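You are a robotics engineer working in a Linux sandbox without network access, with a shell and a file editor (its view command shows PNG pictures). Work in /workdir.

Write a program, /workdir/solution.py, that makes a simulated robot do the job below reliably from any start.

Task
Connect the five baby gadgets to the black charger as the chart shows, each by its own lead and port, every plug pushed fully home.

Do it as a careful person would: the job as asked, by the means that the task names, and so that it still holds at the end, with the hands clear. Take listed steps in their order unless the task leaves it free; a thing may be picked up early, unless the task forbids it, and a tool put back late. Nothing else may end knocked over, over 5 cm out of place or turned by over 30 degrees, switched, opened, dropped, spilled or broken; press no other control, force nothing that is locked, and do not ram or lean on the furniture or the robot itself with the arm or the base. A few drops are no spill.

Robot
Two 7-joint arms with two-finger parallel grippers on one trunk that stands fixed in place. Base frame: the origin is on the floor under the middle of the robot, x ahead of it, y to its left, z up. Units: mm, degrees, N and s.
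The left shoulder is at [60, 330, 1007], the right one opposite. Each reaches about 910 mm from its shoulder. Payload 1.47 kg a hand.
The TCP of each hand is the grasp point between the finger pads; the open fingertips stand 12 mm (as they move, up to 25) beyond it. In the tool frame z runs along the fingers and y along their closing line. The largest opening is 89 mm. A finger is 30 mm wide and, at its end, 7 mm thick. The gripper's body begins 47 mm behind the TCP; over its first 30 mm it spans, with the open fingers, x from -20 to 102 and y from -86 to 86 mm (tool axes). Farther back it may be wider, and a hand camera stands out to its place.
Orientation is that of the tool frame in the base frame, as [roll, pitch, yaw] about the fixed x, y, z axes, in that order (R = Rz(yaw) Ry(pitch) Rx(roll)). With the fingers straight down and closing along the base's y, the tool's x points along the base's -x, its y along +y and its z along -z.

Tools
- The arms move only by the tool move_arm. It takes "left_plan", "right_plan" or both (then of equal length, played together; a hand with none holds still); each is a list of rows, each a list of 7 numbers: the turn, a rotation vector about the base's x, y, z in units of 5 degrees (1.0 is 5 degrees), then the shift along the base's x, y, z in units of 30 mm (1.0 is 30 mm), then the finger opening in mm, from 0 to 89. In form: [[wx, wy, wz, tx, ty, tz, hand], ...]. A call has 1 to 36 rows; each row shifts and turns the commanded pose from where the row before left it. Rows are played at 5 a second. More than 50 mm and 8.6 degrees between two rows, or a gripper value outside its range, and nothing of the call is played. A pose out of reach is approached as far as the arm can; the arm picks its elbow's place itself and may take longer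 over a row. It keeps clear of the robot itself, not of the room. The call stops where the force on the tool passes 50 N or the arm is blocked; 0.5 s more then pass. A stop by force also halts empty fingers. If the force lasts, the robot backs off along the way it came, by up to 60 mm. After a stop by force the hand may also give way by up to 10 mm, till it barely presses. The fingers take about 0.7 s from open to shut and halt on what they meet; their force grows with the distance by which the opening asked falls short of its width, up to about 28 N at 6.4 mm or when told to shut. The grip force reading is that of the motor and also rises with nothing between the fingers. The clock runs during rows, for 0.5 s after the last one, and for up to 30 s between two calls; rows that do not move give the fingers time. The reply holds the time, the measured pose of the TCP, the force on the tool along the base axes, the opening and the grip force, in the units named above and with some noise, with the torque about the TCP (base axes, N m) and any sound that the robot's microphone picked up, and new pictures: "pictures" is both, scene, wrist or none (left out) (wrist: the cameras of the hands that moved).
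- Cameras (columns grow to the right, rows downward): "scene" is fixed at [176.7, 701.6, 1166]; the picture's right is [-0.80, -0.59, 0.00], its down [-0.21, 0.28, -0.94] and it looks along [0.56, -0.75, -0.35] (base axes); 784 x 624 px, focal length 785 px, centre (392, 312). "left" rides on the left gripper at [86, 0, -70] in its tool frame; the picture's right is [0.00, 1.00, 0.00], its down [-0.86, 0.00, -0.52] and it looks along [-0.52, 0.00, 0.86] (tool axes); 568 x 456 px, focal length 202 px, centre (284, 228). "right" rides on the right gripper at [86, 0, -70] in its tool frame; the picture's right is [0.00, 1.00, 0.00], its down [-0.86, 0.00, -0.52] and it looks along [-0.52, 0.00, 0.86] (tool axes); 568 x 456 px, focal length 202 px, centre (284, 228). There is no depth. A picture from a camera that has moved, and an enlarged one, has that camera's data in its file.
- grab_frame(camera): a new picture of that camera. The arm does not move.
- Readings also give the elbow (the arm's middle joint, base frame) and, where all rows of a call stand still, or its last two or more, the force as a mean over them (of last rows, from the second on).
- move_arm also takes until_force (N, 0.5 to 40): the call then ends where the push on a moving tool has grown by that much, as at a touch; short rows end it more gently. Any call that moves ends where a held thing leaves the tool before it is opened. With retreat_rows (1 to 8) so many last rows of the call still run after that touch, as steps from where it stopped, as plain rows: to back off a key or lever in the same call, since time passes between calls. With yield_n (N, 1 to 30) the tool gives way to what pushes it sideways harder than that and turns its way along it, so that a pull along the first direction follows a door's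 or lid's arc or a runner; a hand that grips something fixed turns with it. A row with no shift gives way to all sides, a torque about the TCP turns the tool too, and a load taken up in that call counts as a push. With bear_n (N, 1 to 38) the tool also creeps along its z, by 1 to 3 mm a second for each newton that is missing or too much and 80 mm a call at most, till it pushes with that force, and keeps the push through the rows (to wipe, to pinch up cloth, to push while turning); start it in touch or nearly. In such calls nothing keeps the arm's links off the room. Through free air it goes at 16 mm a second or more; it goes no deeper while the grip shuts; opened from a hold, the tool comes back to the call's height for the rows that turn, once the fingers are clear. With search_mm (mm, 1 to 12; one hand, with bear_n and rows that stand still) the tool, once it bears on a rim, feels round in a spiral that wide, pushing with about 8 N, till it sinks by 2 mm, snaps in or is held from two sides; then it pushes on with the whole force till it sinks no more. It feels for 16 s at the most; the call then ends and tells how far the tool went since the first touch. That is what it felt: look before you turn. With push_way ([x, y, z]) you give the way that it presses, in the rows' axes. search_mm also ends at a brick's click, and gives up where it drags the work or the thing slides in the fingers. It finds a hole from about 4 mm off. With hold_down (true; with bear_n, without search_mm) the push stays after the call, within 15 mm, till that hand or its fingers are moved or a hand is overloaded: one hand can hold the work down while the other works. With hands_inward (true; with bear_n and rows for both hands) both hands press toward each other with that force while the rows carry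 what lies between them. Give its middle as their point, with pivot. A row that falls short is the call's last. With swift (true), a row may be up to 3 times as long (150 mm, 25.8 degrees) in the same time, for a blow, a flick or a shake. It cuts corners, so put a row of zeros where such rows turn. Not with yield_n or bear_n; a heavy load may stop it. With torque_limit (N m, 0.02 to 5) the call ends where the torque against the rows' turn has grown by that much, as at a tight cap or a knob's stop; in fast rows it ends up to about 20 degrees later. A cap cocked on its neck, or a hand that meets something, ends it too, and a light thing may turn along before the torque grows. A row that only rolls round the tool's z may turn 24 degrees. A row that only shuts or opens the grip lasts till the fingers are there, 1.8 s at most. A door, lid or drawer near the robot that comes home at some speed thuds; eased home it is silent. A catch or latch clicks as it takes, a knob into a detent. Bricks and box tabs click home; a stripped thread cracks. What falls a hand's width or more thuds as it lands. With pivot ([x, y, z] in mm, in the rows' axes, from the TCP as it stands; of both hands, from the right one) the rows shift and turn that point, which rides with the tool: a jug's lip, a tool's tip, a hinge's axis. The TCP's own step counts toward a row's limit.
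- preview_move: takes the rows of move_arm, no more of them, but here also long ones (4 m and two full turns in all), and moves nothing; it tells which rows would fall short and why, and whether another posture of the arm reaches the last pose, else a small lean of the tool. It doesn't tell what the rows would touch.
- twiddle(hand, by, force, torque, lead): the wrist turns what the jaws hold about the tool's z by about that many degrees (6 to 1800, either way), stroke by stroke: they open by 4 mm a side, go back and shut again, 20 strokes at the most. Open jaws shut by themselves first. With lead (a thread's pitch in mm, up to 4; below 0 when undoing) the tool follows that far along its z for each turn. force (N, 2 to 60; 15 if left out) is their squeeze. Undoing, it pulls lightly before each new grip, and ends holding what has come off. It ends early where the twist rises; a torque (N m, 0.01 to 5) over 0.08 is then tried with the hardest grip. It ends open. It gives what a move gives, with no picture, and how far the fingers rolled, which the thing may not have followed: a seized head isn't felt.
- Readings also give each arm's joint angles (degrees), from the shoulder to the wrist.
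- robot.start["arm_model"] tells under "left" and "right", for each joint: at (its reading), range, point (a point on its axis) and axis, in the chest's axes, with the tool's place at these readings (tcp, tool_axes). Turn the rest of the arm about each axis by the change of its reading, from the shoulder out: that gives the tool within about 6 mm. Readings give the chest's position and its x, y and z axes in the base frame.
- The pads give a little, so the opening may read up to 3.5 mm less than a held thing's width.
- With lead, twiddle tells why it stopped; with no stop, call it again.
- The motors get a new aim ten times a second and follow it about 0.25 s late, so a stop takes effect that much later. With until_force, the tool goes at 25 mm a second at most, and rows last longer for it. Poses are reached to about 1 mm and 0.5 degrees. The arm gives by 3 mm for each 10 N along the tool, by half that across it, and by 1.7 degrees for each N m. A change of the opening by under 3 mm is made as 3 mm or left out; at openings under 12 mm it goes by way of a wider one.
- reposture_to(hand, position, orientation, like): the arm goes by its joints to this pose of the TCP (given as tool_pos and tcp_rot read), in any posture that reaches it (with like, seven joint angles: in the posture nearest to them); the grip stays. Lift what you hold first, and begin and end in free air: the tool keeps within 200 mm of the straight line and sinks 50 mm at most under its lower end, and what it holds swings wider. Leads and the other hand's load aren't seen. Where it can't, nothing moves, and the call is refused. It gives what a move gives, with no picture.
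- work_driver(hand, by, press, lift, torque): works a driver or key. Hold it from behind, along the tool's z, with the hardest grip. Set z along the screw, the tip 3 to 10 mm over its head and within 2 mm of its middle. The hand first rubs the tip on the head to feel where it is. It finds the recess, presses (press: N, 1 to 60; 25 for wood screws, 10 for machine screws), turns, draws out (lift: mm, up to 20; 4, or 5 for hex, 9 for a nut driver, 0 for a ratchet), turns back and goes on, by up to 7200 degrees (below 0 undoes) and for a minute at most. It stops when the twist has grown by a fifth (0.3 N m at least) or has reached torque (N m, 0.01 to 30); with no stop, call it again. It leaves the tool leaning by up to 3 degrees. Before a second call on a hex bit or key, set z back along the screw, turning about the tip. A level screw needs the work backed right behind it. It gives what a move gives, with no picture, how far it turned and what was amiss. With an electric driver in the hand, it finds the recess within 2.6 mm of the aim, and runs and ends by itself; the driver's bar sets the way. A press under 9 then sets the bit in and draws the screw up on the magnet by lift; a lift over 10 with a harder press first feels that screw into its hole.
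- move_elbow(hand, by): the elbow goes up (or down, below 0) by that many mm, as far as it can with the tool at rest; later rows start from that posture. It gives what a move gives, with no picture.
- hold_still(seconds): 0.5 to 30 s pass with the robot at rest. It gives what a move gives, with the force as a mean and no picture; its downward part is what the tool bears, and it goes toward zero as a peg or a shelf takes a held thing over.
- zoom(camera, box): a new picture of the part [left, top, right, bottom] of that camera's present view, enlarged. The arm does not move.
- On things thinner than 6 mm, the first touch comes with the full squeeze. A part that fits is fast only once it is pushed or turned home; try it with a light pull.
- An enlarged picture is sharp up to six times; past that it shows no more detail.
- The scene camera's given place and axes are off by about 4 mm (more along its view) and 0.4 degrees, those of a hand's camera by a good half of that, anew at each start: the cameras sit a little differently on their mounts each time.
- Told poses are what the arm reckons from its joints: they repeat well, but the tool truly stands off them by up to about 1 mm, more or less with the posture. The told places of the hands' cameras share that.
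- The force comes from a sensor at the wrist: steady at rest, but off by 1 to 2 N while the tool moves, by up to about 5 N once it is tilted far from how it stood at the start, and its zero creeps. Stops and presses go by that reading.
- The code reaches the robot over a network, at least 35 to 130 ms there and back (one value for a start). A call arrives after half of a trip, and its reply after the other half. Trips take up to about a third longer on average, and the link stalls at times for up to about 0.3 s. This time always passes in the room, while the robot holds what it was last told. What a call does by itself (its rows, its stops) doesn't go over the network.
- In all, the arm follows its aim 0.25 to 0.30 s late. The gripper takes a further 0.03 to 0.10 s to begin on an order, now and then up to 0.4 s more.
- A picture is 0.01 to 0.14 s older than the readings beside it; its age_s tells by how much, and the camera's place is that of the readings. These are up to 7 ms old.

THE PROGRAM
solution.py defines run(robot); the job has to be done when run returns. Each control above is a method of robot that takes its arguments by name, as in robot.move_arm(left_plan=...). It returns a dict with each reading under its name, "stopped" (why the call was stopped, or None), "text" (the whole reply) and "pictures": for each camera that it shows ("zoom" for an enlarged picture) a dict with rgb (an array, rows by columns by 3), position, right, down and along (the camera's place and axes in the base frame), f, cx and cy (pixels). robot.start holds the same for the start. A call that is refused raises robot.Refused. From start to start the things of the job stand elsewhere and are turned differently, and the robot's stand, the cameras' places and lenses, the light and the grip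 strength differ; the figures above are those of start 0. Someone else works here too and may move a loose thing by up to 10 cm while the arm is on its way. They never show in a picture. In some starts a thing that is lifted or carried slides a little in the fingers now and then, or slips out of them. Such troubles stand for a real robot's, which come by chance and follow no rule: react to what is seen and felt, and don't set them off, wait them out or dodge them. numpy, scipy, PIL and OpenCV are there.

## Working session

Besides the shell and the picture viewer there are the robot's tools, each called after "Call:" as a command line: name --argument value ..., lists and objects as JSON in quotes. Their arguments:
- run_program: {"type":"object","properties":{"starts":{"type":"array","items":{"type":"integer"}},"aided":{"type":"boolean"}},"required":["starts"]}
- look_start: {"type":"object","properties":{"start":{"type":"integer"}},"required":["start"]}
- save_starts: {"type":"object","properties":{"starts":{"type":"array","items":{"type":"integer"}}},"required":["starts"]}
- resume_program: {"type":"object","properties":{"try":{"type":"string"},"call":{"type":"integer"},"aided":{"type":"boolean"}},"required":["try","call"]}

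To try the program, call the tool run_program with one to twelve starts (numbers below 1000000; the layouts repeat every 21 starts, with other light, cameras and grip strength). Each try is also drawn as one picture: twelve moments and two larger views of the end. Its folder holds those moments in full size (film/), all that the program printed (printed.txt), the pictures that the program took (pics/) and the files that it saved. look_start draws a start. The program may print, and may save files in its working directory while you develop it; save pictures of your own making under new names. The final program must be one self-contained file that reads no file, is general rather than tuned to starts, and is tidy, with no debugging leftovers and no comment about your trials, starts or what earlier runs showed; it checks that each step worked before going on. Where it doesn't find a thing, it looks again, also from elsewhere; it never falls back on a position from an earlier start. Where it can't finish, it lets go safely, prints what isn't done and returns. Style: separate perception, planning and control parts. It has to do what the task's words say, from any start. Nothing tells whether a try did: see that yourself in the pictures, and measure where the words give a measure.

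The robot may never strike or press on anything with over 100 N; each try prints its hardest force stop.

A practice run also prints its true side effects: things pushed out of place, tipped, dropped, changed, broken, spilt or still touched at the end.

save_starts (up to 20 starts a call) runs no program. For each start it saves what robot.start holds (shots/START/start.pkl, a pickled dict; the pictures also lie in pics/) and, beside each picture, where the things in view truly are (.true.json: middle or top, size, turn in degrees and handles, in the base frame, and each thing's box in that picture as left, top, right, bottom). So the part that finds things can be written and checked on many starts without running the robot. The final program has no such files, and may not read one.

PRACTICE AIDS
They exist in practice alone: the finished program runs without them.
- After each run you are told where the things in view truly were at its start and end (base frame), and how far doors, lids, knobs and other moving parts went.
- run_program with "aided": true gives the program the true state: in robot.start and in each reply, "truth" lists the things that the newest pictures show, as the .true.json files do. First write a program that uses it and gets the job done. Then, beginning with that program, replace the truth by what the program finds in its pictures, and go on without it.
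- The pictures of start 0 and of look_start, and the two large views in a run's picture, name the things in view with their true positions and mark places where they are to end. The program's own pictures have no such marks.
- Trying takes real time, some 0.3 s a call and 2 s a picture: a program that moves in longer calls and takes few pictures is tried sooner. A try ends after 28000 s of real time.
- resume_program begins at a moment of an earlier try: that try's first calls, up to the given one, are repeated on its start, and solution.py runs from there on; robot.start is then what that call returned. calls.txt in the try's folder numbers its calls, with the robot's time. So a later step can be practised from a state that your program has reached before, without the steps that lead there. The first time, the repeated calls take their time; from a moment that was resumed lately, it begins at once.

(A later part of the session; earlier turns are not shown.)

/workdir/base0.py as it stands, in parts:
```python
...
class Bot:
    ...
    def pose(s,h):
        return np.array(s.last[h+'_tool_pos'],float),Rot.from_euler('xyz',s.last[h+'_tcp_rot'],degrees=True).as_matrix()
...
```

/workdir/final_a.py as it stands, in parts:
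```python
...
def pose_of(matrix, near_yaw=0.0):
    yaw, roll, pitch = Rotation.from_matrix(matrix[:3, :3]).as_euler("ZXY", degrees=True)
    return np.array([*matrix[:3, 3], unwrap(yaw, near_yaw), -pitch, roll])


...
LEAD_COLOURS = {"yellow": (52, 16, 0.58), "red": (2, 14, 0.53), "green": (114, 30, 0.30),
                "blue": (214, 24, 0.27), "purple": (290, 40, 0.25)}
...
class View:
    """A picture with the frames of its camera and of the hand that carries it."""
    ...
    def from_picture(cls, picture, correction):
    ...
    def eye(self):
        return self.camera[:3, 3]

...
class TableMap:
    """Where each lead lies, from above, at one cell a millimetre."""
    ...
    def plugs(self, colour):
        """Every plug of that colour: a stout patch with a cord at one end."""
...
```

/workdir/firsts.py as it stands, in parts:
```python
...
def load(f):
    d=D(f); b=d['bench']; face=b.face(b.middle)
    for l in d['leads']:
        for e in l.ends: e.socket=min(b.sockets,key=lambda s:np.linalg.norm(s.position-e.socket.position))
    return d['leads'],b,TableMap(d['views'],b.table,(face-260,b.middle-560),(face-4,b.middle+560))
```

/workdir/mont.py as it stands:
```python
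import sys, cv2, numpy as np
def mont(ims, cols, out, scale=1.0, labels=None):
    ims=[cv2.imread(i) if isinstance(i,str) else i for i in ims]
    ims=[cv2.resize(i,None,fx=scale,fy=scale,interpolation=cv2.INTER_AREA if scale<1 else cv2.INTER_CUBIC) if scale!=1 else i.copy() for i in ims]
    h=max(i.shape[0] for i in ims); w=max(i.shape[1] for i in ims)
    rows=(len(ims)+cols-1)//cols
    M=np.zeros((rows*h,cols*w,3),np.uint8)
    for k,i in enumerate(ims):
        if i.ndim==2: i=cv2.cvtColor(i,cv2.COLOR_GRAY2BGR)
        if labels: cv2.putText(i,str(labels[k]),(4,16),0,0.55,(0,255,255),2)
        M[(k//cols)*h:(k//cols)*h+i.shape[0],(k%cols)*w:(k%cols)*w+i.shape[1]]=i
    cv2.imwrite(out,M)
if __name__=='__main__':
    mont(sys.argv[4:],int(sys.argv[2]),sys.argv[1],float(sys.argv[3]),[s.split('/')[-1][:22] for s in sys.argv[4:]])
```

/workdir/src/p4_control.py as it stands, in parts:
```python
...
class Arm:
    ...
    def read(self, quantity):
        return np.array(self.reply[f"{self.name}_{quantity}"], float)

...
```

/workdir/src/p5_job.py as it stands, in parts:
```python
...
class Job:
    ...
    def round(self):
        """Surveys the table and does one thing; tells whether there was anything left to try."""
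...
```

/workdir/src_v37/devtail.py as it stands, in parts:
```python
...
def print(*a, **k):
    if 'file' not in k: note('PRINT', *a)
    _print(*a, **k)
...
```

Call:
run_program --starts '[1008,1009,1010,1011,1012,1013,1014,1015,1016,1017,1018,1019]'

```text
start 1008: the program ran to its end; ended at 640 s after 480 calls; force stops 0; side effects: none; picture: runs/034_start1008/film.png
truly, at the start (base frame, mm): yellow lead middle [674.0, 219.0, 743.0]; large yellow plug middle [679.0, 71.0, 746.0], turned -178.0 degrees; small yellow plug middle [669.0, 365.0, 746.0], turned 2.0 degrees; blue lead middle [623.0, 118.0, 743.0]; large blue plug middle [644.0, -93.0, 746.0], turned -173.0 degrees; small blue plug middle [596.0, 329.0, 746.0], turned 11.0 degrees; green lead middle [573.0, -4.0, 744.0]; large green plug middle [575.0, 207.0, 746.0], turned 7.0 degrees; small green plug middle [550.0, -214.0, 746.0], turned 174.0 degrees; red lead middle [655.0, -162.0, 743.0]; large red plug middle [679.0, -17.0, 746.0], turned -9.0 degrees; small red plug middle [631.0, -308.0, 746.0], turned 171.0 degrees; purple lead middle [562.0, -75.0, 743.0]; large purple plug middle [559.0, 148.0, 746.0], turned 1.0 degrees; small purple plug middle [566.0, -296.0, 746.0], turned 180.0 degrees; sound machine middle [759.0, 249.0, 781.0], turned -88.0 degrees
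truly, at the end (base frame, mm): yellow lead middle [645.0, 205.0, 768.0]; large yellow plug middle [724.0, 157.0, 777.0], turned -89.0 degrees; small yellow plug middle [723.0, 248.0, 777.0], turned -90.0 degrees; blue lead middle [629.0, 238.0, 757.0]; large blue plug middle [724.0, 119.0, 777.0], turned -90.0 degrees; small blue plug middle [725.0, 358.0, 777.0], turned -90.0 degrees; green lead middle [638.0, -56.0, 757.0]; large green plug middle [724.0, 81.0, 777.0], turned -89.0 degrees; small green plug middle [723.0, -193.0, 777.0], turned -90.0 degrees; red lead middle [649.0, -22.0, 764.0]; large red plug middle [724.0, 43.0, 777.0], turned -90.0 degrees; small red plug middle [725.0, -84.0, 777.0], turned -91.0 degrees; purple lead middle [640.0, -149.0, 762.0]; large purple plug middle [724.0, 5.0, 778.0], turned -90.0 degrees; small purple plug middle [723.0, -305.0, 777.0], turned -90.0 degrees; stroller fan middle [777.0, -193.0, 820.0], turned -90.0 degrees
All ten plugs are home.

start 1009: the program ran to its end; ended at 670 s after 511 calls; force stops 0; side effects: none; picture: runs/034_start1009/film.png
truly, at the start (base frame, mm): yellow lead middle [666.0, 238.0, 743.0]; large yellow plug middle [684.0, 91.0, 746.0], turned -173.0 degrees; small yellow plug middle [648.0, 383.0, 746.0], turned 7.0 degrees; blue lead middle [618.0, 68.0, 743.0]; large blue plug middle [646.0, -142.0, 746.0], turned -174.0 degrees; small blue plug middle [595.0, 278.0, 746.0], turned 0.0 degrees; green lead middle [613.0, 46.0, 744.0]; large green plug middle [632.0, 257.0, 746.0], turned -1.0 degrees; small green plug middle [592.0, -165.0, 746.0], turned 175.0 degrees; red lead middle [629.0, -106.0, 744.0]; large red plug middle [684.0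, 28.0, 746.0], turned -33.0 degrees; small red plug middle [612.0, -251.0, 746.0], turned 179.0 degrees; purple lead middle [577.0, -116.0, 743.0]; large purple plug middle [577.0, 106.0, 746.0], turned 0.0 degrees; small purple plug middle [575.0, -337.0, 746.0], turned 180.0 degrees
truly, at the end (base frame, mm): yellow lead middle [646.0, 202.0, 767.0]; large yellow plug middle [724.0, 151.0, 777.0], turned -90.0 degrees; small yellow plug middle [723.0, 244.0, 777.0], turned -90.0 degrees; blue lead middle [631.0, 234.0, 757.0]; large blue plug middle [724.0, 114.0, 777.0], turned -91.0 degrees; small blue plug middle [725.0, 359.0, 777.0], turned -90.0 degrees; green lead middle [638.0, -60.0, 757.0]; large green plug middle [724.0, 75.0, 777.0], turned -90.0 degrees; small green plug middle [723.0, -196.0, 777.0], turned -90.0 degrees; red lead middle [649.0, -25.0, 762.0]; large red plug middle [724.0, 37.0, 777.0], turned -89.0 degrees; small red plug middle [725.0, -84.0, 777.0], turned -90.0 degrees; purple lead middle [643.0, -159.0, 763.0]; large purple plug middle [724.0, -1.0, 778.0], turned -90.0 degrees; small purple plug middle [723.0, -318.0, 777.0], turned -90.0 degrees; stroller fan middle [777.0, -196.0, 820.0], turned -90.0 degrees
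All ten plugs are home.

start 1010: the program ran to its end; ended at 694 s after 531 calls; force stops 0; side effects: none; picture: runs/034_start1010/film.png
truly, at the start (base frame, mm): yellow lead middle [616.0, 186.0, 743.0]; large yellow plug middle [627.0, 39.0, 746.0], turned -174.0 degrees; small yellow plug middle [596.0, 331.0, 746.0], turned 14.0 degrees; blue lead middle [595.0, 48.0, 743.0]; large blue plug middle [599.0, -165.0, 746.0], turned -180.0 degrees; small blue plug middle [594.0, 260.0, 746.0], turned -5.0 degrees; green lead middle [567.0, -90.0, 743.0]; large green plug middle [571.0, 122.0, 746.0], turned -1.0 degrees; small green plug middle [563.0, -302.0, 746.0], turned 179.0 degrees; red lead middle [625.0, -236.0, 743.0]; large red plug middle [627.0, -88.0, 746.0], turned -1.0 degrees; small red plug middle [623.0, -383.0, 746.0], turned 179.0 degrees; purple lead middle [542.0, -157.0, 743.0]; large purple plug middle [529.0, 65.0, 746.0], turned 3.0 degrees; small purple plug middle [554.0, -378.0, 746.0], turned -177.0 degrees; stroller fan middle [726.0, -243.0, 820.0], turned -90.0 degrees
truly, at the end (base frame, mm): yellow lead middle [597.0, 159.0, 766.0]; large yellow plug middle [674.0, 105.0, 777.0], turned -90.0 degrees; small yellow plug middle [673.0, 200.0, 777.0], turned -91.0 degrees; blue lead middle [581.0, 191.0, 757.0]; large blue plug middle [674.0, 67.0, 777.0], turned -90.0 degrees; small blue plug middle [675.0, 315.0, 777.0], turned -90.0 degrees; green lead middle [587.0, -106.0, 760.0]; large green plug middle [674.0, 29.0, 777.0], turned -90.0 degrees; small green plug middle [673.0, -242.0, 778.0], turned -90.0 degrees; red lead middle [599.0, -72.0, 763.0]; large red plug middle [674.0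, -9.0, 777.0], turned -91.0 degrees; small red plug middle [675.0, -133.0, 778.0], turned -90.0 degrees; purple lead middle [590.0, -200.0, 760.0]; large purple plug middle [674.0, -47.0, 777.0], turned -90.0 degrees; small purple plug middle [673.0, -354.0, 777.0], turned -90.0 degrees; stroller fan middle [727.0, -242.0, 820.0], turned -90.0 degrees
All ten plugs are home.

start 1011: the program ran to its end; ended at 956 s after 759 calls; force stops 1, the hardest at 50 N; side effects: none; picture: runs/034_start1011/film.png
truly, at the start (base frame, mm): yellow lead middle [624.0, 213.0, 743.0]; large yellow plug middle [643.0, 66.0, 746.0], turned -173.0 degrees; small yellow plug middle [606.0, 358.0, 746.0], turned 7.0 degrees; blue lead middle [608.0, 75.0, 743.0]; large blue plug middle [594.0, -137.0, 746.0], turned 176.0 degrees; small blue plug middle [634.0, 286.0, 746.0], turned -11.0 degrees; green lead middle [572.0, -2.0, 743.0]; large green plug middle [558.0, 210.0, 746.0], turned 4.0 degrees; small green plug middle [585.0, -212.0, 746.0], turned -176.0 degrees; red lead middle [620.0, -159.0, 743.0]; large red plug middle [635.0, -13.0, 746.0], turned -6.0 degrees; small red plug middle [605.0, -306.0, 746.0], turned 174.0 degrees; purple lead middle [531.0, -196.0, 743.0]; large purple plug middle [532.0, 26.0, 746.0], turned 0.0 degrees; small purple plug middle [529.0, -417.0, 746.0], turned 180.0 degrees
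truly, at the end (base frame, mm): yellow lead middle [573.0, 108.0, 766.0]; large yellow plug middle [674.0, 107.0, 777.0], turned -89.0 degrees; small yellow plug middle [616.0, 162.0, 777.0], turned -58.0 degrees; blue lead middle [551.0, 318.0, 743.0]; large blue plug middle [571.0, 107.0, 746.0], turned 175.0 degrees; small blue plug middle [518.0, 527.0, 746.0], turned 6.0 degrees; green lead middle [587.0, -106.0, 761.0]; large green plug middle [674.0, 31.0, 777.0], turned -90.0 degrees; small green plug middle [673.0, -243.0, 777.0], turned -90.0 degrees; red lead middle [601.0, -76.0, 765.0]; large red plug middle [674.0, -7.0, 777.0], turned -90.0 degrees; small red plug middle [675.0, -142.0, 777.0], turned -90.0 degrees; purple lead middle [590.0, -198.0, 761.0]; large purple plug middle [674.0, -45.0, 777.0], turned -90.0 degrees; small purple plug middle [673.0, -352.0, 777.0], turned -91.0 degrees; sound machine middle [661.0, 191.0, 781.0], turned -57.0 degrees
blue lead: neither arm reaches it
blue lead: the left hand did not get where it should
blue lead: the left hand did not get where it should
blue lead: the left hand did not get where it should
blue lead: the left hand did not get where it should
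purple lead: its plug is not to be seen
blue lead: its plug is not to be seen
blue lead: its plug is not to be seen
blue lead: its plug is not to be seen
blue lead: its plug is not to be seen
blue lead: its plug is not to be seen
blue lead: its plug is not to be seen
blue lead: its plug is not to be seen
blue lead: its plug is not to be seen
blue lead: its plug is not to be seen
blue lead: its plug is not to be seen
blue lead: its plug is not to be seen
blue lead: its plug is not to be seen
blue lead: its plug is not to be seen
blue lead: its plug is not to be seen
blue lead: its plug is not to be seen
blue lead: its plug is not to be seen
blue lead: its plug is not to be seen
blue lead: its plug is not to be seen
blue lead: its plug is not to be seen
blue lead: its plug is not to be seen
Not pushed home: large blue plug, small blue plug

start 1012: the program ran to its end; ended at 622 s after 488 calls; force stops 0; side effects: none; picture: runs/034_start1012/film.png
truly, at the start (base frame, mm): yellow lead middle [635.0, 171.0, 743.0]; large yellow plug middle [644.0, 24.0, 746.0], turned -176.0 degrees; small yellow plug middle [626.0, 317.0, 746.0], turned 4.0 degrees; blue lead middle [607.0, -26.0, 743.0]; large blue plug middle [596.0, -238.0, 746.0], turned 177.0 degrees; small blue plug middle [618.0, 187.0, 746.0], turned -3.0 degrees; green lead middle [541.0, -39.0, 743.0]; large green plug middle [526.0, 173.0, 746.0], turned 5.0 degrees; small green plug middle [552.0, -250.0, 746.0], turned -177.0 degrees; red lead middle [636.0, -190.0, 743.0]; large red plug middle [642.0, -43.0, 746.0], turned -2.0 degrees; small red plug middle [630.0, -338.0, 746.0], turned 178.0 degrees; purple lead middle [534.0, -204.0, 743.0]; large purple plug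 middle [525.0, 19.0, 746.0], turned 3.0 degrees; small purple plug middle [541.0, -425.0, 746.0], turned -178.0 degrees; night light middle [717.0, 311.0, 809.0], turned -90.0 degrees
truly, at the end (base frame, mm): yellow lead middle [596.0, 154.0, 767.0]; large yellow plug middle [674.0, 101.0, 777.0], turned -90.0 degrees; small yellow plug middle [673.0, 202.0, 777.0], turned -90.0 degrees; blue lead middle [581.0, 189.0, 757.0]; large blue plug middle [674.0, 64.0, 777.0], turned -91.0 degrees; small blue plug middle [675.0, 312.0, 777.0], turned -90.0 degrees; green lead middle [587.0, -109.0, 757.0]; large green plug middle [674.0, 25.0, 777.0], turned -90.0 degrees; small green plug middle [673.0, -243.0, 777.0], turned -90.0 degrees; red lead middle [600.0, -80.0, 765.0]; large red plug middle [674.0, -13.0, 777.0], turned -90.0 degrees; small red plug middle [675.0, -142.0, 778.0], turned -90.0 degrees; purple lead middle [588.0, -202.0, 762.0]; large purple plug middle [674.0, -51.0, 778.0], turned -90.0 degrees; small purple plug middle [673.0, -355.0, 777.0], turned -91.0 degrees; stroller fan middle [727.0, -243.0, 820.0], turned -90.0 degrees
All ten plugs are home.

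start 1013: the program ran to its end; ended at 1002 s after 751 calls; force stops 0; side effects: none; picture: runs/034_start1013/film.png
truly, at the start (base frame, mm): yellow lead middle [600.0, 171.0, 743.0]; large yellow plug middle [645.0, 31.0, 746.0], turned -167.0 degrees; small yellow plug middle [553.0, 310.0, 746.0], turned 16.0 degrees; blue lead middle [597.0, 150.0, 745.0]; large blue plug middle [577.0, -61.0, 746.0], turned 175.0 degrees; small blue plug middle [615.0, 362.0, 746.0], turned -2.0 degrees; green lead middle [588.0, 53.0, 746.0]; large green plug middle [597.0, 265.0, 749.0], turned 62.0 degrees; small green plug middle [579.0, -158.0, 747.0], turned 89.0 degrees; red lead middle [601.0, -158.0, 743.0]; large red plug middle [639.0, -17.0, 746.0], turned -23.0 degrees; small red plug middle [581.0, -304.0, 746.0], turned 173.0 degrees; purple lead middle [519.0, -93.0, 743.0]; large purple plug middle [528.0, 129.0, 746.0], turned -2.0 degrees; small purple plug middle [509.0, -314.0, 746.0], turned 178.0 degrees; sound machine middle [709.0, 262.0, 781.0], turned -90.0 degrees
truly, at the end (base frame, mm): yellow lead middle [597.0, 211.0, 763.0]; large yellow plug middle [674.0, 156.0, 777.0], turned -90.0 degrees; small yellow plug middle [673.0, 262.0, 777.0], turned -90.0 degrees; blue lead middle [585.0, 246.0, 761.0]; large blue plug middle [674.0, 118.0, 777.0], turned -90.0 degrees; small blue plug middle [675.0, 373.0, 777.0], turned -90.0 degrees; green lead middle [588.0, -56.0, 757.0]; large green plug middle [674.0, 80.0, 777.0], turned -90.0 degrees; small green plug middle [673.0, -192.0, 777.0], turned -90.0 degrees; red lead middle [548.0, 93.0, 761.0]; large red plug middle [674.0, 43.0, 777.0], turned -91.0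 degrees; small red plug middle [449.0, 134.0, 680.0], turned 61.0 degrees; purple lead middle [590.0, -149.0, 760.0]; large purple plug middle [674.0, 4.0, 777.0], turned -89.0 degrees; small purple plug middle [673.0, -303.0, 777.0], turned -90.0 degrees; stroller fan middle [727.0, -193.0, 820.0], turned -90.0 degrees
blue lead: the right hand was stopped
red lead: neither arm reaches it
red lead: there is no place to take hold
red lead: there is no place to take hold
red lead: the fingers are not closed on it alone
red lead: its plug is not to be seen
red lead: its plug is not to be seen
red lead: its plug is not to be seen
red lead: its plug is not to be seen
red lead: its plug is not to be seen
red lead: its plug is not to be seen
red lead: its plug is not to be seen
red lead: its plug is not to be seen
red lead: its plug is not to be seen
Not pushed home: small red plug

start 1014: the program ran to its end; ended at 652 s after 489 calls; force stops 0; side effects: none; picture: runs/034_start1014/film.png
truly, at the start (base frame, mm): yellow lead middle [630.0, 193.0, 743.0]; large yellow plug middle [640.0, 46.0, 746.0], turned -176.0 degrees; small yellow plug middle [620.0, 339.0, 746.0], turned 4.0 degrees; blue lead middle [589.0, 67.0, 743.0]; large blue plug middle [606.0, -144.0, 746.0], turned -176.0 degrees; small blue plug middle [574.0, 280.0, 746.0], turned 4.0 degrees; green lead middle [541.0, -56.0, 743.0]; large green plug middle [527.0, 156.0, 746.0], turned 4.0 degrees; small green plug middle [555.0, -267.0, 746.0], turned -176.0 degrees; red lead middle [625.0, -212.0, 743.0]; large red plug middle [627.0, -65.0, 746.0], turned -1.0 degrees; small red plug middle [622.0, -360.0, 746.0], turned 179.0 degrees; purple lead middle [578.0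, -216.0, 743.0]; large purple plug middle [582.0, 6.0, 746.0], turned -1.0 degrees; small purple plug middle [574.0, -437.0, 746.0], turned 179.0 degrees; sound machine middle [715.0, 209.0, 781.0], turned -89.0 degrees
truly, at the end (base frame, mm): yellow lead middle [596.0, 161.0, 768.0]; large yellow plug middle [674.0, 108.0, 777.0], turned -89.0 degrees; small yellow plug middle [673.0, 209.0, 777.0], turned -90.0 degrees; blue lead middle [581.0, 194.0, 757.0]; large blue plug middle [674.0, 71.0, 777.0], turned -90.0 degrees; small blue plug middle [675.0, 318.0, 777.0], turned -90.0 degrees; green lead middle [589.0, -104.0, 757.0]; large green plug middle [674.0, 32.0, 777.0], turned -90.0 degrees; small green plug middle [673.0, -242.0, 777.0], turned -91.0 degrees; red lead middle [600.0, -71.0, 765.0]; large red plug middle [674.0, -6.0, 777.0], turned -90.0 degrees; small red plug middle [675.0, -133.0, 778.0], turned -90.0 degrees; purple lead middle [589.0, -197.0, 762.0]; large purple plug middle [674.0, -44.0, 777.0], turned -90.0 degrees; small purple plug middle [673.0, -352.0, 777.0], turned -91.0 degrees; stroller fan middle [727.0, -243.0, 820.0], turned -90.0 degrees
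All ten plugs are home.

start 1015: the program ran to its end; ended at 633 s after 529 calls; force stops 0; side effects: none; picture: runs/034_start1015/film.png
truly, at the start (base frame, mm): yellow lead middle [665.0, 198.0, 743.0]; large yellow plug middle [679.0, 51.0, 746.0], turned -175.0 degrees; small yellow plug middle [652.0, 343.0, 746.0], turned 5.0 degrees; blue lead middle [643.0, 63.0, 743.0]; large blue plug middle [660.0, -149.0, 746.0], turned -175.0 degrees; small blue plug middle [627.0, 275.0, 746.0], turned 5.0 degrees; green lead middle [589.0, -50.0, 743.0]; large green plug middle [564.0, 161.0, 746.0], turned 7.0 degrees; small green plug middle [613.0, -260.0, 746.0], turned -173.0 degrees; red lead middle [684.0, -192.0, 743.0]; large red plug middle [687.0, -44.0, 746.0], turned -1.0 degrees; small red plug middle [681.0, -340.0, 746.0], turned 179.0 degrees; purple lead middle [593.0, -193.0, 743.0]; large purple plug middle [560.0, 27.0, 746.0], turned 9.0 degrees; small purple plug middle [626.0, -412.0, 746.0], turned -171.0 degrees; sound machine middle [760.0, 194.0, 781.0], turned -85.0 degrees
truly, at the end (base frame, mm): yellow lead middle [645.0, 151.0, 768.0]; large yellow plug middle [724.0, 102.0, 777.0], turned -90.0 degrees; small yellow plug middle [723.0, 194.0, 777.0], turned -90.0 degrees; blue lead middle [634.0, 194.0, 756.0]; large blue plug middle [724.0, 65.0, 777.0], turned -90.0 degrees; small blue plug middle [725.0, 323.0, 777.0], turned -90.0 degrees; green lead middle [637.0, -108.0, 757.0]; large green plug middle [724.0, 26.0, 777.0], turned -90.0 degrees; small green plug middle [723.0, -243.0, 777.0], turned -90.0 degrees; red lead middle [650.0, -79.0, 764.0]; large red plug middle [724.0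, -11.0, 777.0], turned -90.0 degrees; small red plug middle [725.0, -142.0, 777.0], turned -90.0 degrees; purple lead middle [639.0, -203.0, 761.0]; large purple plug middle [724.0, -49.0, 777.0], turned -90.0 degrees; small purple plug middle [723.0, -357.0, 777.0], turned -90.0 degrees; stroller fan middle [777.0, -243.0, 820.0], turned -90.0 degrees
All ten plugs are home.

start 1016: the program ran to its end; ended at 768 s after 557 calls; force stops 0; side effects: none; picture: runs/034_start1016/film.png
truly, at the start (base frame, mm): yellow lead middle [629.0, 159.0, 743.0]; large yellow plug middle [624.0, 11.0, 746.0], turned 178.0 degrees; small yellow plug middle [633.0, 305.0, 746.0], turned -2.0 degrees; blue lead middle [583.0, 26.0, 743.0]; large blue plug middle [600.0, -185.0, 746.0], turned -170.0 degrees; small blue plug middle [582.0, 239.0, 746.0], turned 2.0 degrees; green lead middle [599.0, -75.0, 743.0]; large green plug middle [619.0, 136.0, 746.0], turned -5.0 degrees; small green plug middle [581.0, -286.0, 746.0], turned 179.0 degrees; red lead middle [617.0, -212.0, 743.0]; large red plug middle [624.0, -64.0, 746.0], turned -3.0 degrees; small red plug middle [609.0, -359.0, 746.0], turned 177.0 degrees; purple lead middle [524.0, -110.0, 743.0]; large purple plug middle [523.0, 112.0, 746.0], turned 0.0 degrees; small purple plug middle [525.0, -331.0, 746.0], turned -180.0 degrees; sound machine middle [707.0, 206.0, 781.0], turned -84.0 degrees
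truly, at the end (base frame, mm): yellow lead middle [596.0, 158.0, 768.0]; large yellow plug middle [674.0, 103.0, 777.0], turned -90.0 degrees; small yellow plug middle [673.0, 207.0, 777.0], turned -90.0 degrees; blue lead middle [582.0, 191.0, 757.0]; large blue plug middle [674.0, 65.0, 777.0], turned -90.0 degrees; small blue plug middle [675.0, 316.0, 778.0], turned -90.0 degrees; green lead middle [587.0, -107.0, 757.0]; large green plug middle [674.0, 27.0, 777.0], turned -90.0 degrees; small green plug middle [673.0, -242.0, 777.0], turned -90.0 degrees; red lead middle [600.0, -78.0, 764.0]; large red plug middle [674.0, -11.0, 777.0], turned -90.0 degrees; small red plug middle [675.0, -140.0, 777.0], turned -90.0 degrees; purple lead middle [589.0, -201.0, 761.0]; large purple plug middle [674.0, -49.0, 778.0], turned -90.0 degrees; small purple plug middle [673.0, -356.0, 777.0], turned -91.0 degrees; stroller fan middle [727.0, -242.0, 820.0], turned -90.0 degrees
All ten plugs are home.

start 1017: the program ran to its end; ended at 685 s after 498 calls; force stops 0; side effects: none; picture: runs/034_start1017/film.png
truly, at the start (base frame, mm): yellow lead middle [669.0, 268.0, 743.0]; large yellow plug middle [671.0, 121.0, 746.0], turned -179.0 degrees; small yellow plug middle [666.0, 414.0, 746.0], turned 1.0 degrees; blue lead middle [641.0, 104.0, 743.0]; large blue plug middle [631.0, -108.0, 746.0], turned 178.0 degrees; small blue plug middle [653.0, 316.0, 746.0], turned -3.0 degrees; green lead middle [615.0, 28.0, 743.0]; large green plug middle [610.0, 241.0, 746.0], turned 1.0 degrees; small green plug middle [621.0, -183.0, 746.0], turned -177.0 degrees; red lead middle [671.0, -152.0, 743.0]; large red plug middle [682.0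, -5.0, 746.0], turned -4.0 degrees; small red plug middle [661.0, -299.0, 746.0], turned 176.0 degrees; purple lead middle [591.0, -147.0, 743.0]; large purple plug middle [572.0, 75.0, 746.0], turned 5.0 degrees; small purple plug middle [609.0, -367.0, 746.0], turned -175.0 degrees; stroller fan middle [771.0, -187.0, 820.0], turned -89.0 degrees
truly, at the end (base frame, mm): yellow lead middle [646.0, 207.0, 768.0]; large yellow plug middle [724.0, 154.0, 777.0], turned -90.0 degrees; small yellow plug middle [723.0, 252.0, 778.0], turned -91.0 degrees; blue lead middle [637.0, 249.0, 757.0]; large blue plug middle [724.0, 116.0, 777.0], turned -90.0 degrees; small blue plug middle [725.0, 383.0, 777.0], turned -90.0 degrees; green lead middle [635.0, -55.0, 759.0]; large green plug middle [724.0, 78.0, 777.0], turned -90.0 degrees; small green plug middle [723.0, -187.0, 778.0], turned -90.0 degrees; red lead middle [650.0, -24.0, 763.0]; large red plug middle [724.0, 40.0, 777.0], turned -90.0 degrees; small red plug middle [725.0, -84.0, 777.0], turned -90.0 degrees; purple lead middle [638.0, -147.0, 759.0]; large purple plug middle [724.0, 2.0, 777.0], turned -90.0 degrees; small purple plug middle [723.0, -298.0, 777.0], turned -90.0 degrees; stroller fan middle [777.0, -187.0, 820.0], turned -90.0 degrees
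All ten plugs are home.

start 1018: the program ran to its end; ended at 798 s after 586 calls; force stops 0; side effects: none; picture: runs/034_start1018/film.png
truly, at the start (base frame, mm): yellow lead middle [619.0, 180.0, 743.0]; large yellow plug middle [638.0, 34.0, 746.0], turned -173.0 degrees; small yellow plug middle [600.0, 325.0, 746.0], turned 8.0 degrees; blue lead middle [604.0, 35.0, 743.0]; large blue plug middle [594.0, -177.0, 746.0], turned 176.0 degrees; small blue plug middle [620.0, 247.0, 746.0], turned -6.0 degrees; green lead middle [559.0, -25.0, 743.0]; large green plug middle [571.0, 187.0, 746.0], turned -3.0 degrees; small green plug middle [546.0, -236.0, 746.0], turned 178.0 degrees; red lead middle [629.0, -212.0, 743.0]; large red plug middle [640.0, -65.0, 746.0], turned -4.0 degrees; small red plug middle [618.0, -360.0, 746.0], turned 176.0 degrees; purple lead middle [564.0, -193.0, 743.0]; large purple plug middle [583.0, 29.0, 746.0], turned -6.0 degrees; small purple plug middle [539.0, -413.0, 746.0], turned 174.0 degrees; stroller fan middle [719.0, -241.0, 820.0], turned -89.0 degrees
truly, at the end (base frame, mm): yellow lead middle [596.0, 158.0, 767.0]; large yellow plug middle [674.0, 107.0, 777.0], turned -90.0 degrees; small yellow plug middle [673.0, 205.0, 777.0], turned -90.0 degrees; blue lead middle [582.0, 196.0, 757.0]; large blue plug middle [674.0, 70.0, 777.0], turned -91.0 degrees; small blue plug middle [675.0, 321.0, 777.0], turned -90.0 degrees; green lead middle [587.0, -105.0, 760.0]; large green plug middle [674.0, 31.0, 777.0], turned -90.0 degrees; small green plug middle [673.0, -241.0, 777.0], turned -90.0 degrees; red lead middle [600.0, -72.0, 763.0]; large red plug middle [674.0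, -7.0, 777.0], turned -90.0 degrees; small red plug middle [675.0, -132.0, 777.0], turned -90.0 degrees; purple lead middle [589.0, -196.0, 759.0]; large purple plug middle [674.0, -45.0, 777.0], turned -89.0 degrees; small purple plug middle [673.0, -349.0, 777.0], turned -91.0 degrees; stroller fan middle [727.0, -241.0, 820.0], turned -90.0 degrees
All ten plugs are home.

start 1019: the program ran to its end; ended at 691 s after 505 calls; force stops 0; side effects: none; picture: runs/034_start1019/film.png
truly, at the start (base frame, mm): yellow lead middle [626.0, 268.0, 743.0]; large yellow plug middle [637.0, 120.0, 746.0], turned -176.0 degrees; small yellow plug middle [615.0, 413.0, 746.0], turned 4.0 degrees; blue lead middle [606.0, -17.0, 743.0]; large blue plug middle [608.0, -229.0, 746.0], turned -180.0 degrees; small blue plug middle [605.0, 196.0, 746.0], turned 0.0 degrees; green lead middle [545.0, 63.0, 743.0]; large green plug middle [531.0, 275.0, 746.0], turned 3.0 degrees; small green plug middle [579.0, -145.0, 746.0], turned -166.0 degrees; red lead middle [626.0, -211.0, 743.0]; large red plug middle [626.0, -63.0, 746.0], turned 0.0 degrees; small red plug middle [626.0, -359.0, 746.0], turned 180.0 degrees; purple lead middle [547.0, -151.0, 743.0]; large purple plug middle [513.0, 69.0, 746.0], turned 9.0 degrees; small purple plug middle [583.0, -369.0, 746.0], turned -171.0 degrees; sound machine middle [696.0, 251.0, 781.0], turned -93.0 degrees
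truly, at the end (base frame, mm): yellow lead middle [596.0, 208.0, 768.0]; large yellow plug middle [674.0, 157.0, 777.0], turned -90.0 degrees; small yellow plug middle [673.0, 251.0, 777.0], turned -91.0 degrees; blue lead middle [581.0, 242.0, 758.0]; large blue plug middle [674.0, 120.0, 777.0], turned -90.0 degrees; small blue plug middle [675.0, 364.0, 777.0], turned -90.0 degrees; green lead middle [589.0, -55.0, 757.0]; large green plug middle [674.0, 81.0, 777.0], turned -90.0 degrees; small green plug middle [673.0, -193.0, 777.0], turned -90.0 degrees; red lead middle [600.0, -22.0, 765.0]; large red plug middle [674.0, 43.0, 777.0], turned -90.0 degrees; small red plug middle [675.0, -85.0, 777.0], turned -90.0 degrees; purple lead middle [590.0, -148.0, 762.0]; large purple plug middle [674.0, 5.0, 777.0], turned -90.0 degrees; small purple plug middle [673.0, -304.0, 777.0], turned -91.0 degrees; stroller fan middle [727.0, -193.0, 820.0], turned -90.0 degrees
All ten plugs are home.
```

```bash
cd /workdir; ls runs/034_start1011 runs/034_start1011/film; ls runs/034_start1011/pics | wc -l; ls runs/034_start1011/pics | head -30 | tr '\n' ' '; cat runs/034_start1011/pics/$(ls runs/034_start1011/pics | grep json | sed -n 20p) | head -c 600; echo; sed -n 1,3p runs/034_start1011/calls.txt; cat util.py
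```

```text
runs/034_start1011:
calls.txt
film
film.png
pics
printed.txt
solution.py

runs/034_start1011/film:
00_0s.png
01_35s.png
02_73s.png
03_106s.png
04_158s.png
05_228s.png
06_317s.png
07_439s.png
08_608s.png
09_716s.png
10_840s.png
11_956s.png
478
000_left.json 000_left.png 000_right.json 000_right.png 000_scene.json 000_scene.png 005_zoom.json 005_zoom.png 006_zoom.json 006_zoom.png 007_left.json 007_left.png 008_right.json 008_right.png 010_zoom.json 010_zoom.png 011_zoom.json 011_zoom.png 013_zoom.json 013_zoom.png 014_zoom.json 014_zoom.png 017_zoom.json 017_zoom.png 018_zoom.json 018_zoom.png 052_zoom.json 052_zoom.png 053_zoom.json 053_zoom.png {"position": [503.3, 162.2, 1078.5], "right": [-0.0022, 1.0, -0.0029], "down": [0.2384, 0.0034, 0.9712], "along": [0.9712, 0.0015, -0.2384], "f": 404.5, "cx": 422.0, "cy": 254.0, "age_s": 0.044}
1 2.4 s reposture_to
2 4.7 s reposture_to
3 5.7 s move_arm
import pickle,glob,cv2,numpy as np
from mont import mont
from scipy.spatial.transform import Rotation as Rot
def L(f): return pickle.load(open(f,'rb'))
def bgr(p): return np.ascontiguousarray(p['rgb'][:,:,::-1])
def proj(p,X):
    d=np.array(X,float)-p['position']; z=d@p['along']
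    return np.stack([p['cx']+p['f']*(d@p['right'])/z,p['cy']+p['f']*(d@p['down'])/z],-1)
def rays(p,uv):
    uv=np.asarray(uv,float)
    return p['along']+((uv[...,0:1]-p['cx'])*p['right']+(uv[...,1:2]-p['cy'])*p['down'])/p['f']
def hit(p,uv,P,n):
    d=rays(p,uv); t=((np.array(P,float)-p['position'])@n)/(d@n)
    return p['position']+d*t[...,None]
def rect(p,O,a,b,wa,wb,res):
    ua=np.arange(-wa,wa,res)+res/2; ub=np.arange(-wb,wb,res)+res/2
    X=np.array(O,float)+ua[None,:,None]*np.array(a)+ub[:,None,None]*np.array(b)
    uv=(proj(p,X)-0.5).astype(np.float32)
    return cv2.remap(bgr(p),uv[...,0],uv[...,1],cv2.INTER_LINEAR)
def grid(im,wa,wb,res,st):
    ov=im.copy()
    for i in np.arange(-(wa//st)*st,wa,st): cv2.line(ov,(int((i+wa)/res),0),(int((i+wa)/res),9999),(0,0,255) if i==0 else (255,255,255),1)
    for i in np.arange(-(wb//st)*st,wb,st): cv2.line(ov,(0,int((i+wb)/res)),(9999,int((i+wb)/res)),(0,0,255) if i==0 else (255,255,255),1)
    return cv2.addWeighted(im,0.75,ov,0.25,0)
def tri(obs):
    A=np.zeros((3,3));b=np.zeros(3)
    for p,uv in obs:
        d=rays(p,uv); d/=np.linalg.norm(d); M=np.eye(3)-np.outer(d,d); A+=M; b+=M@p['position']
    return np.linalg.solve(A,b)
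```

```bash
cd /workdir && cat > showf.py <<'EOF'
exec(open('dev.py').read())
def pics(run):
    out={}
    for f in sorted(glob.glob(f'runs/{run}/pics/*.json')):
        n=int(f.split('/')[-1].split('_')[0])
        if n==0 or 'true' in f: continue
        p=json.load(open(f)); p['file']=f[:-4]+'png'; out[n]=p
    return out
def view(p):
    return View.from_picture({**p,'rgb':cv2.imread(p['file'])[...,::-1]},np.eye(4))
def surveys(run):
    P=pics(run); return [(n,[P[n+i] for i in range(4)]) for n in sorted(P) if all(n+i in P and abs(P[n+i]['f']/202-2.4)<0.12 for i in range(4))]
def draw(run,pick,face=688,mid=0,k=0.75,cols=2):
    ims=[];lb=[]
    for i,(n,ps) in enumerate(surveys(run)):
        if pick is not None and i not in pick: continue
        m=TableMap([view(p) for p in ps],740,(face-250,mid-500),(face+25,mid+560))
        ims.append(np.clip(m.rgb[::-1,::-1,::-1],0,255).astype(np.uint8)); lb.append(f'{i}:{n}')
    mont(ims,cols,'v/a.png',k,lb)
def hands(run,a,b):
    T={int(l.split()[0]):l.split()[1:] for l in open(f'runs/{run}/calls.txt')}; P=pics(run)
    for n in range(a,b+1):
        s=f"{n} {T[n][0]} {T[n][2][:7]}"
        if n in P:
            v=View.from_picture({**P[n],'rgb':0},np.eye(4)); s+=f" z{P[n]['f']/202:.1f} {pose_of(v.hand).round().astype(int).tolist()}"
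        print(s,end=' | ')
if __name__=='__main__':
    print([(i,n) for i,(n,_) in enumerate(surveys(sys.argv[1]))])
    draw(sys.argv[1],eval(sys.argv[2]) if len(sys.argv)>2 else None)
EOF
python showf.py 034_start1011 "range(0,14)"
```

```text
[(0, 69), (1, 112), (2, 153), (3, 159), (4, 182), (5, 227), (6, 268), (7, 308), (8, 350), (9, 372), (10, 394), (11, 409), (12, 422), (13, 435), (14, 449), (15, 492), (16, 515), (17, 557), (18, 581), (19, 586), (20, 628), (21, 669), (22, 709), (23, 714), (24, 719), (25, 724), (26, 729), (27, 734), (28, 739), (29, 744), (30, 749), (31, 755), (32, 760), (33, 765), (34, 770), (35, 775), (36, 780), (37, 785), (38, 790), (39, 795), (40, 800), (41, 805), (42, 810)]
```

View /workdir/v/a.png

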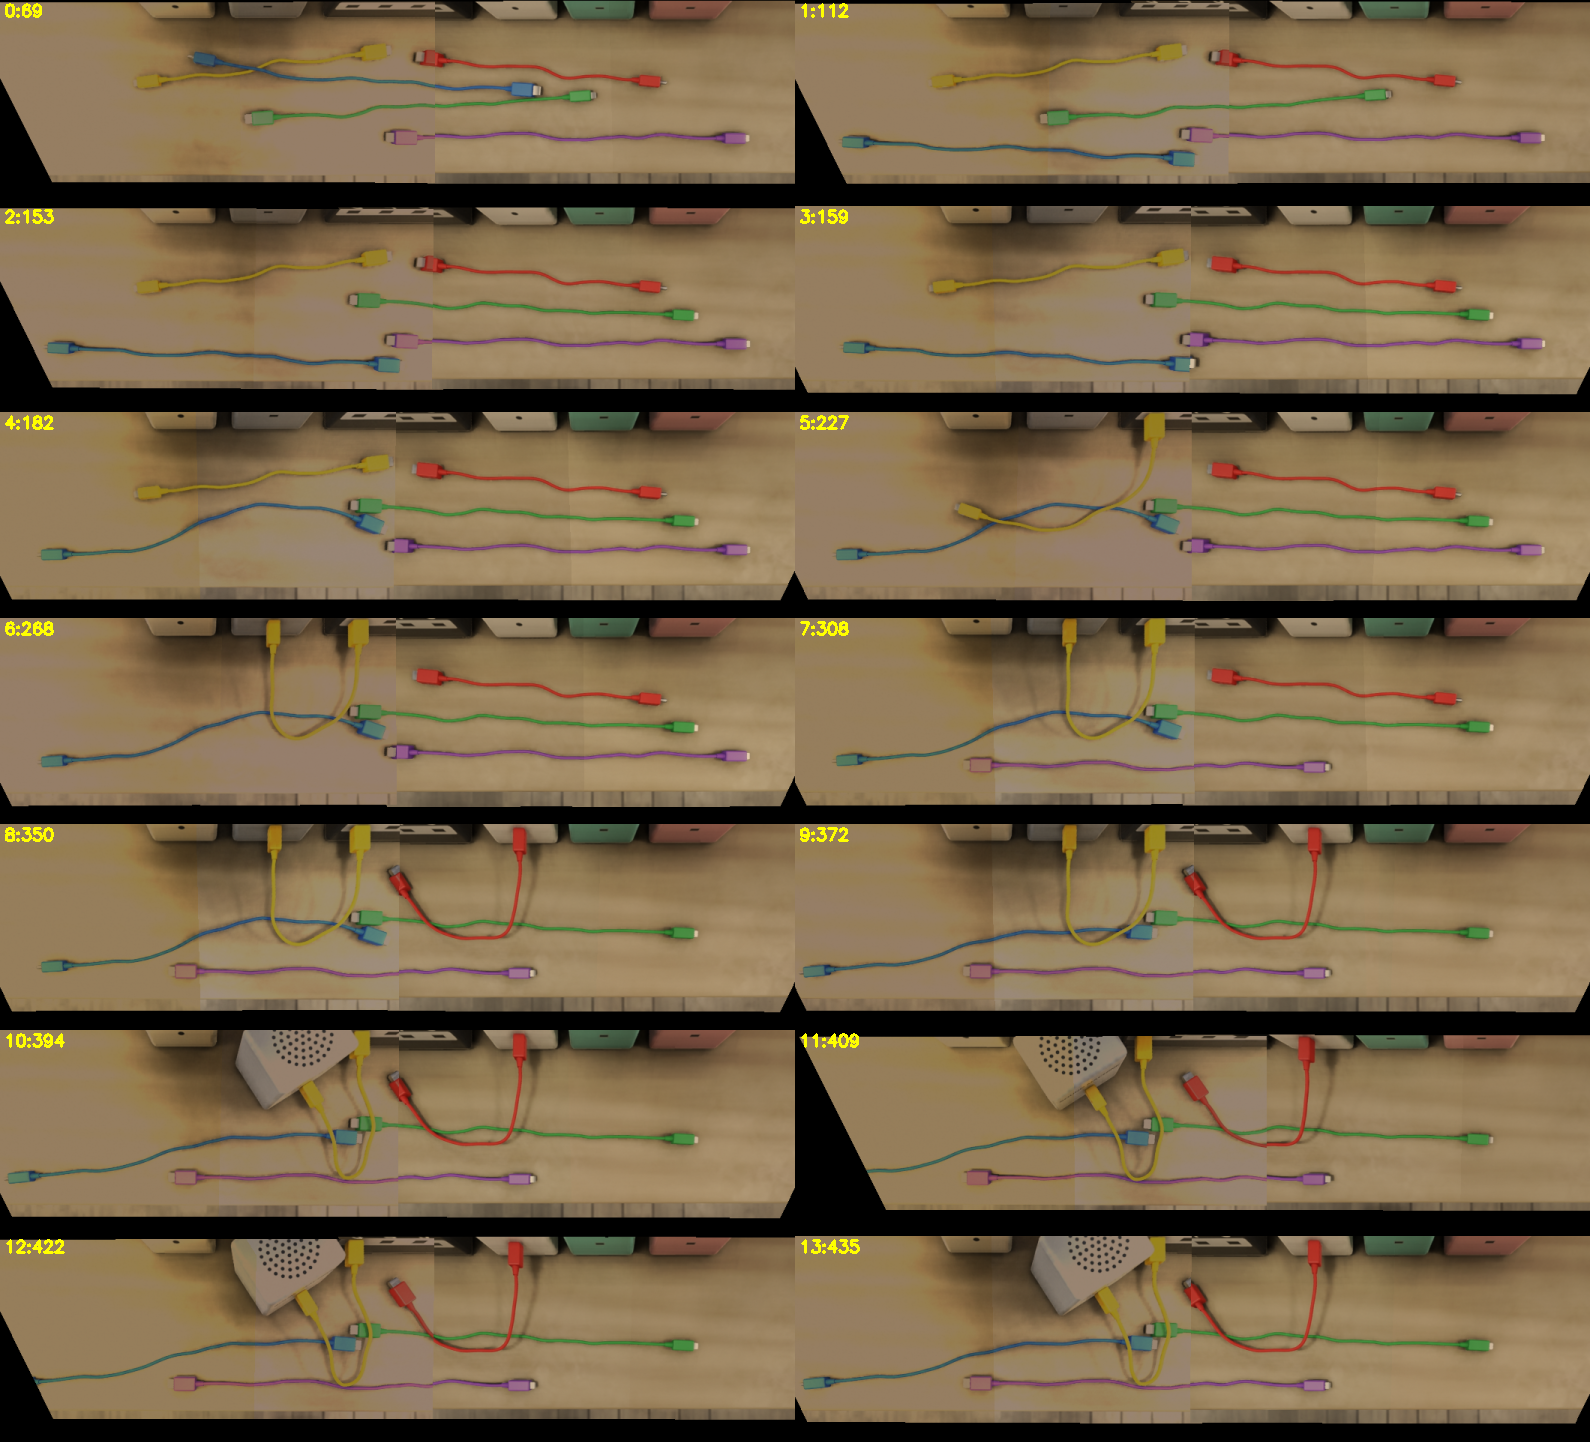

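```bash
cd /workdir && cat > x8.py <<'EOF'
src=open('showf.py').read().split("if __name__")[0]; exec(src)
run='034_start1011'
hands(run,372,409); print()
P=pics(run)
ns=[112,113,114]+[n for n in range(376,394) if n in P]+[n for n in range(398,409) if n in P][:2]
mont([cv2.imread(P[n]['file']) for n in ns],3,'v/a.png',0.8,[str(n) for n in ns])
for n in (112,113,114,115):
    a=cv2.imread(P[n]['file'])[...,::-1].reshape(-1,3); print(n,np.median(a,axis=0),(a>=253).mean(axis=0))
for i,(n,ps) in enumerate(surveys(run)[:11]):
    m=TableMap([view(p) for p in ps],740,(688-260,-560),(684,560))
    print(i,*[f"{c[0]}{s.pose[[0,1,3]].round().astype(int).tolist()}{s.breadth:.0f}" for c in LEAD_COLOURS for s in m.plugs(c)])
EOF
python x8.py
```

```text
372 560.3 move_ar z2.4 [619, 281, 969, 0, -5, 0] | 373 561.1 move_ar z2.4 [619, 281, 970, 0, -5, 0] | 374 561.9 move_ar z2.4 [616, -219, 970, 0, -5, 0] | 375 562.9 move_ar z2.4 [616, -219, 970, 0, -5, 0] | 376 564.3 move_ar | 377 567.3 move_ar | 378 567.4 zoom z2.8 [571, 179, 874, -84, 0, 0] | 379 567.5 zoom | 380 567.6 zoom | 381 567.6 zoom | 382 570.1 preview | 383 573.8 move_ar | 384 573.8 zoom | 385 575.3 move_ar | 386 576.3 move_ar | 387 577.3 move_ar | 388 578.6 move_ar | 389 581.7 move_ar | 390 581.8 zoom | 391 581.9 zoom | 392 582.0 zoom | 393 582.1 zoom | 394 585.5 move_ar z2.4 [619, 280, 969, 0, -5, 0] | 395 585.6 preview z2.4 [619, 280, 969, 0, -5, 0] | 396 589.4 move_ar z2.4 [616, -219, 970, 0, -5, 0] | 397 589.5 zoom z2.4 [616, -219, 970, 0, -5, 0] | 398 591.1 move_ar | 399 592.0 move_ar | 400 592.8 move_ar | 401 593.8 move_ar | 402 595.2 move_ar z2.8 [575, 167, 875, -89, 0, 0] | 403 598.4 move_ar | 404 598.5 zoom | 405 598.6 zoom | 406 598.6 zoom | 407 598.7 zoom | 408 600.4 preview | 409 608.2 move_ar z2.4 [649, 181, 969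, 0, -5, 0] | 
112 [253. 251. 210.] [0.52 0.45 0.12]
113 [254. 254. 239.] [0.7  0.65 0.31]
114 [176. 166. 141.] [0. 0. 0.]
115 [183. 171. 145.] [0. 0. 0.]
0 y[604, 360, 97]16 y[642, 63, -81]20 r[604, -305, -95]14 r[634, -20, 76]18 g[555, 208, 94]17 g[584, -213, -85]14 b[593, -136, -93]17 b[633, 285, 78]14 p[528, -418, -92]14
1 y[604, 360, 97]15 y[643, 62, -82]19 r[605, -305, -96]14 r[634, -20, 72]19 g[555, 207, 94]18 g[586, -213, -86]14 p[529, -418, -91]13
2 y[605, 360, 96]15 y[643, 62, -82]19 r[605, -306, -96]14 r[634, -20, 72]19 g[567, -350, -93]14 g[586, 67, 86]18 p[529, -418, -91]13
3 y[605, 358, 93]16 y[644, 60, -80]20 r[605, -306, -94]15 r[634, -14, 82]18 g[567, -350, -93]14 g[587, 66, 88]18 p[529, -418, -90]14 p[534, 19, 88]17
4 y[605, 358, 95]17 y[643, 61, -81]20 r[605, -306, -93]15 r[634, -14, 81]19 g[567, -350, -92]14 g[587, 66, 87]18 p[529, -418, -90]13 p[534, 20, 87]17
5 y[580, 325, 70]15 y[678, 82, 91]11 r[604, -305, -95]15 r[634, -15, 82]19 g[567, -349, -92]14 g[587, 65, 89]18 p[528, -418, -90]13 p[534, 18, 87]17
6 y[677, 83, 92]14 r[604, -305, -95]15 r[634, -15, 82]19 g[567, -350, -92]14 g[587, 66, 89]18 p[528, -418, -90]13 p[534, 19, 87]17
7 y[678, 194, 99]13 y[678, 81, 93]11 r[605, -306, -93]15 r[634, -15, 82]19 g[567, -350, -92]14 g[587, 65, 88]19 p[514, -132, -90]13
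8 y[678, 81, 92]13 y[678, 194, 97]13 r[632, 25, 37]17 r[677, -134, 79]13 g[522, 490, 95]10 g[567, -349, -91]14 g[587, 64, 86]19 p[514, -131, -91]13
9 y[678, 81, 91]13 y[678, 194, 96]13 r[632, 25, 35]18 r[677, -134, 81]13 g[567, -350, -93]14 g[587, 65, 88]18 p[514, -132, -91]13
10 y[625, 144, 31]21 y[678, 79, -85]12 r[632, 26, 35]18 r[677, -134, 82]13 g[567, -350, -93]14 g[587, 65, 89]18 p[514, -132, -91]13
```

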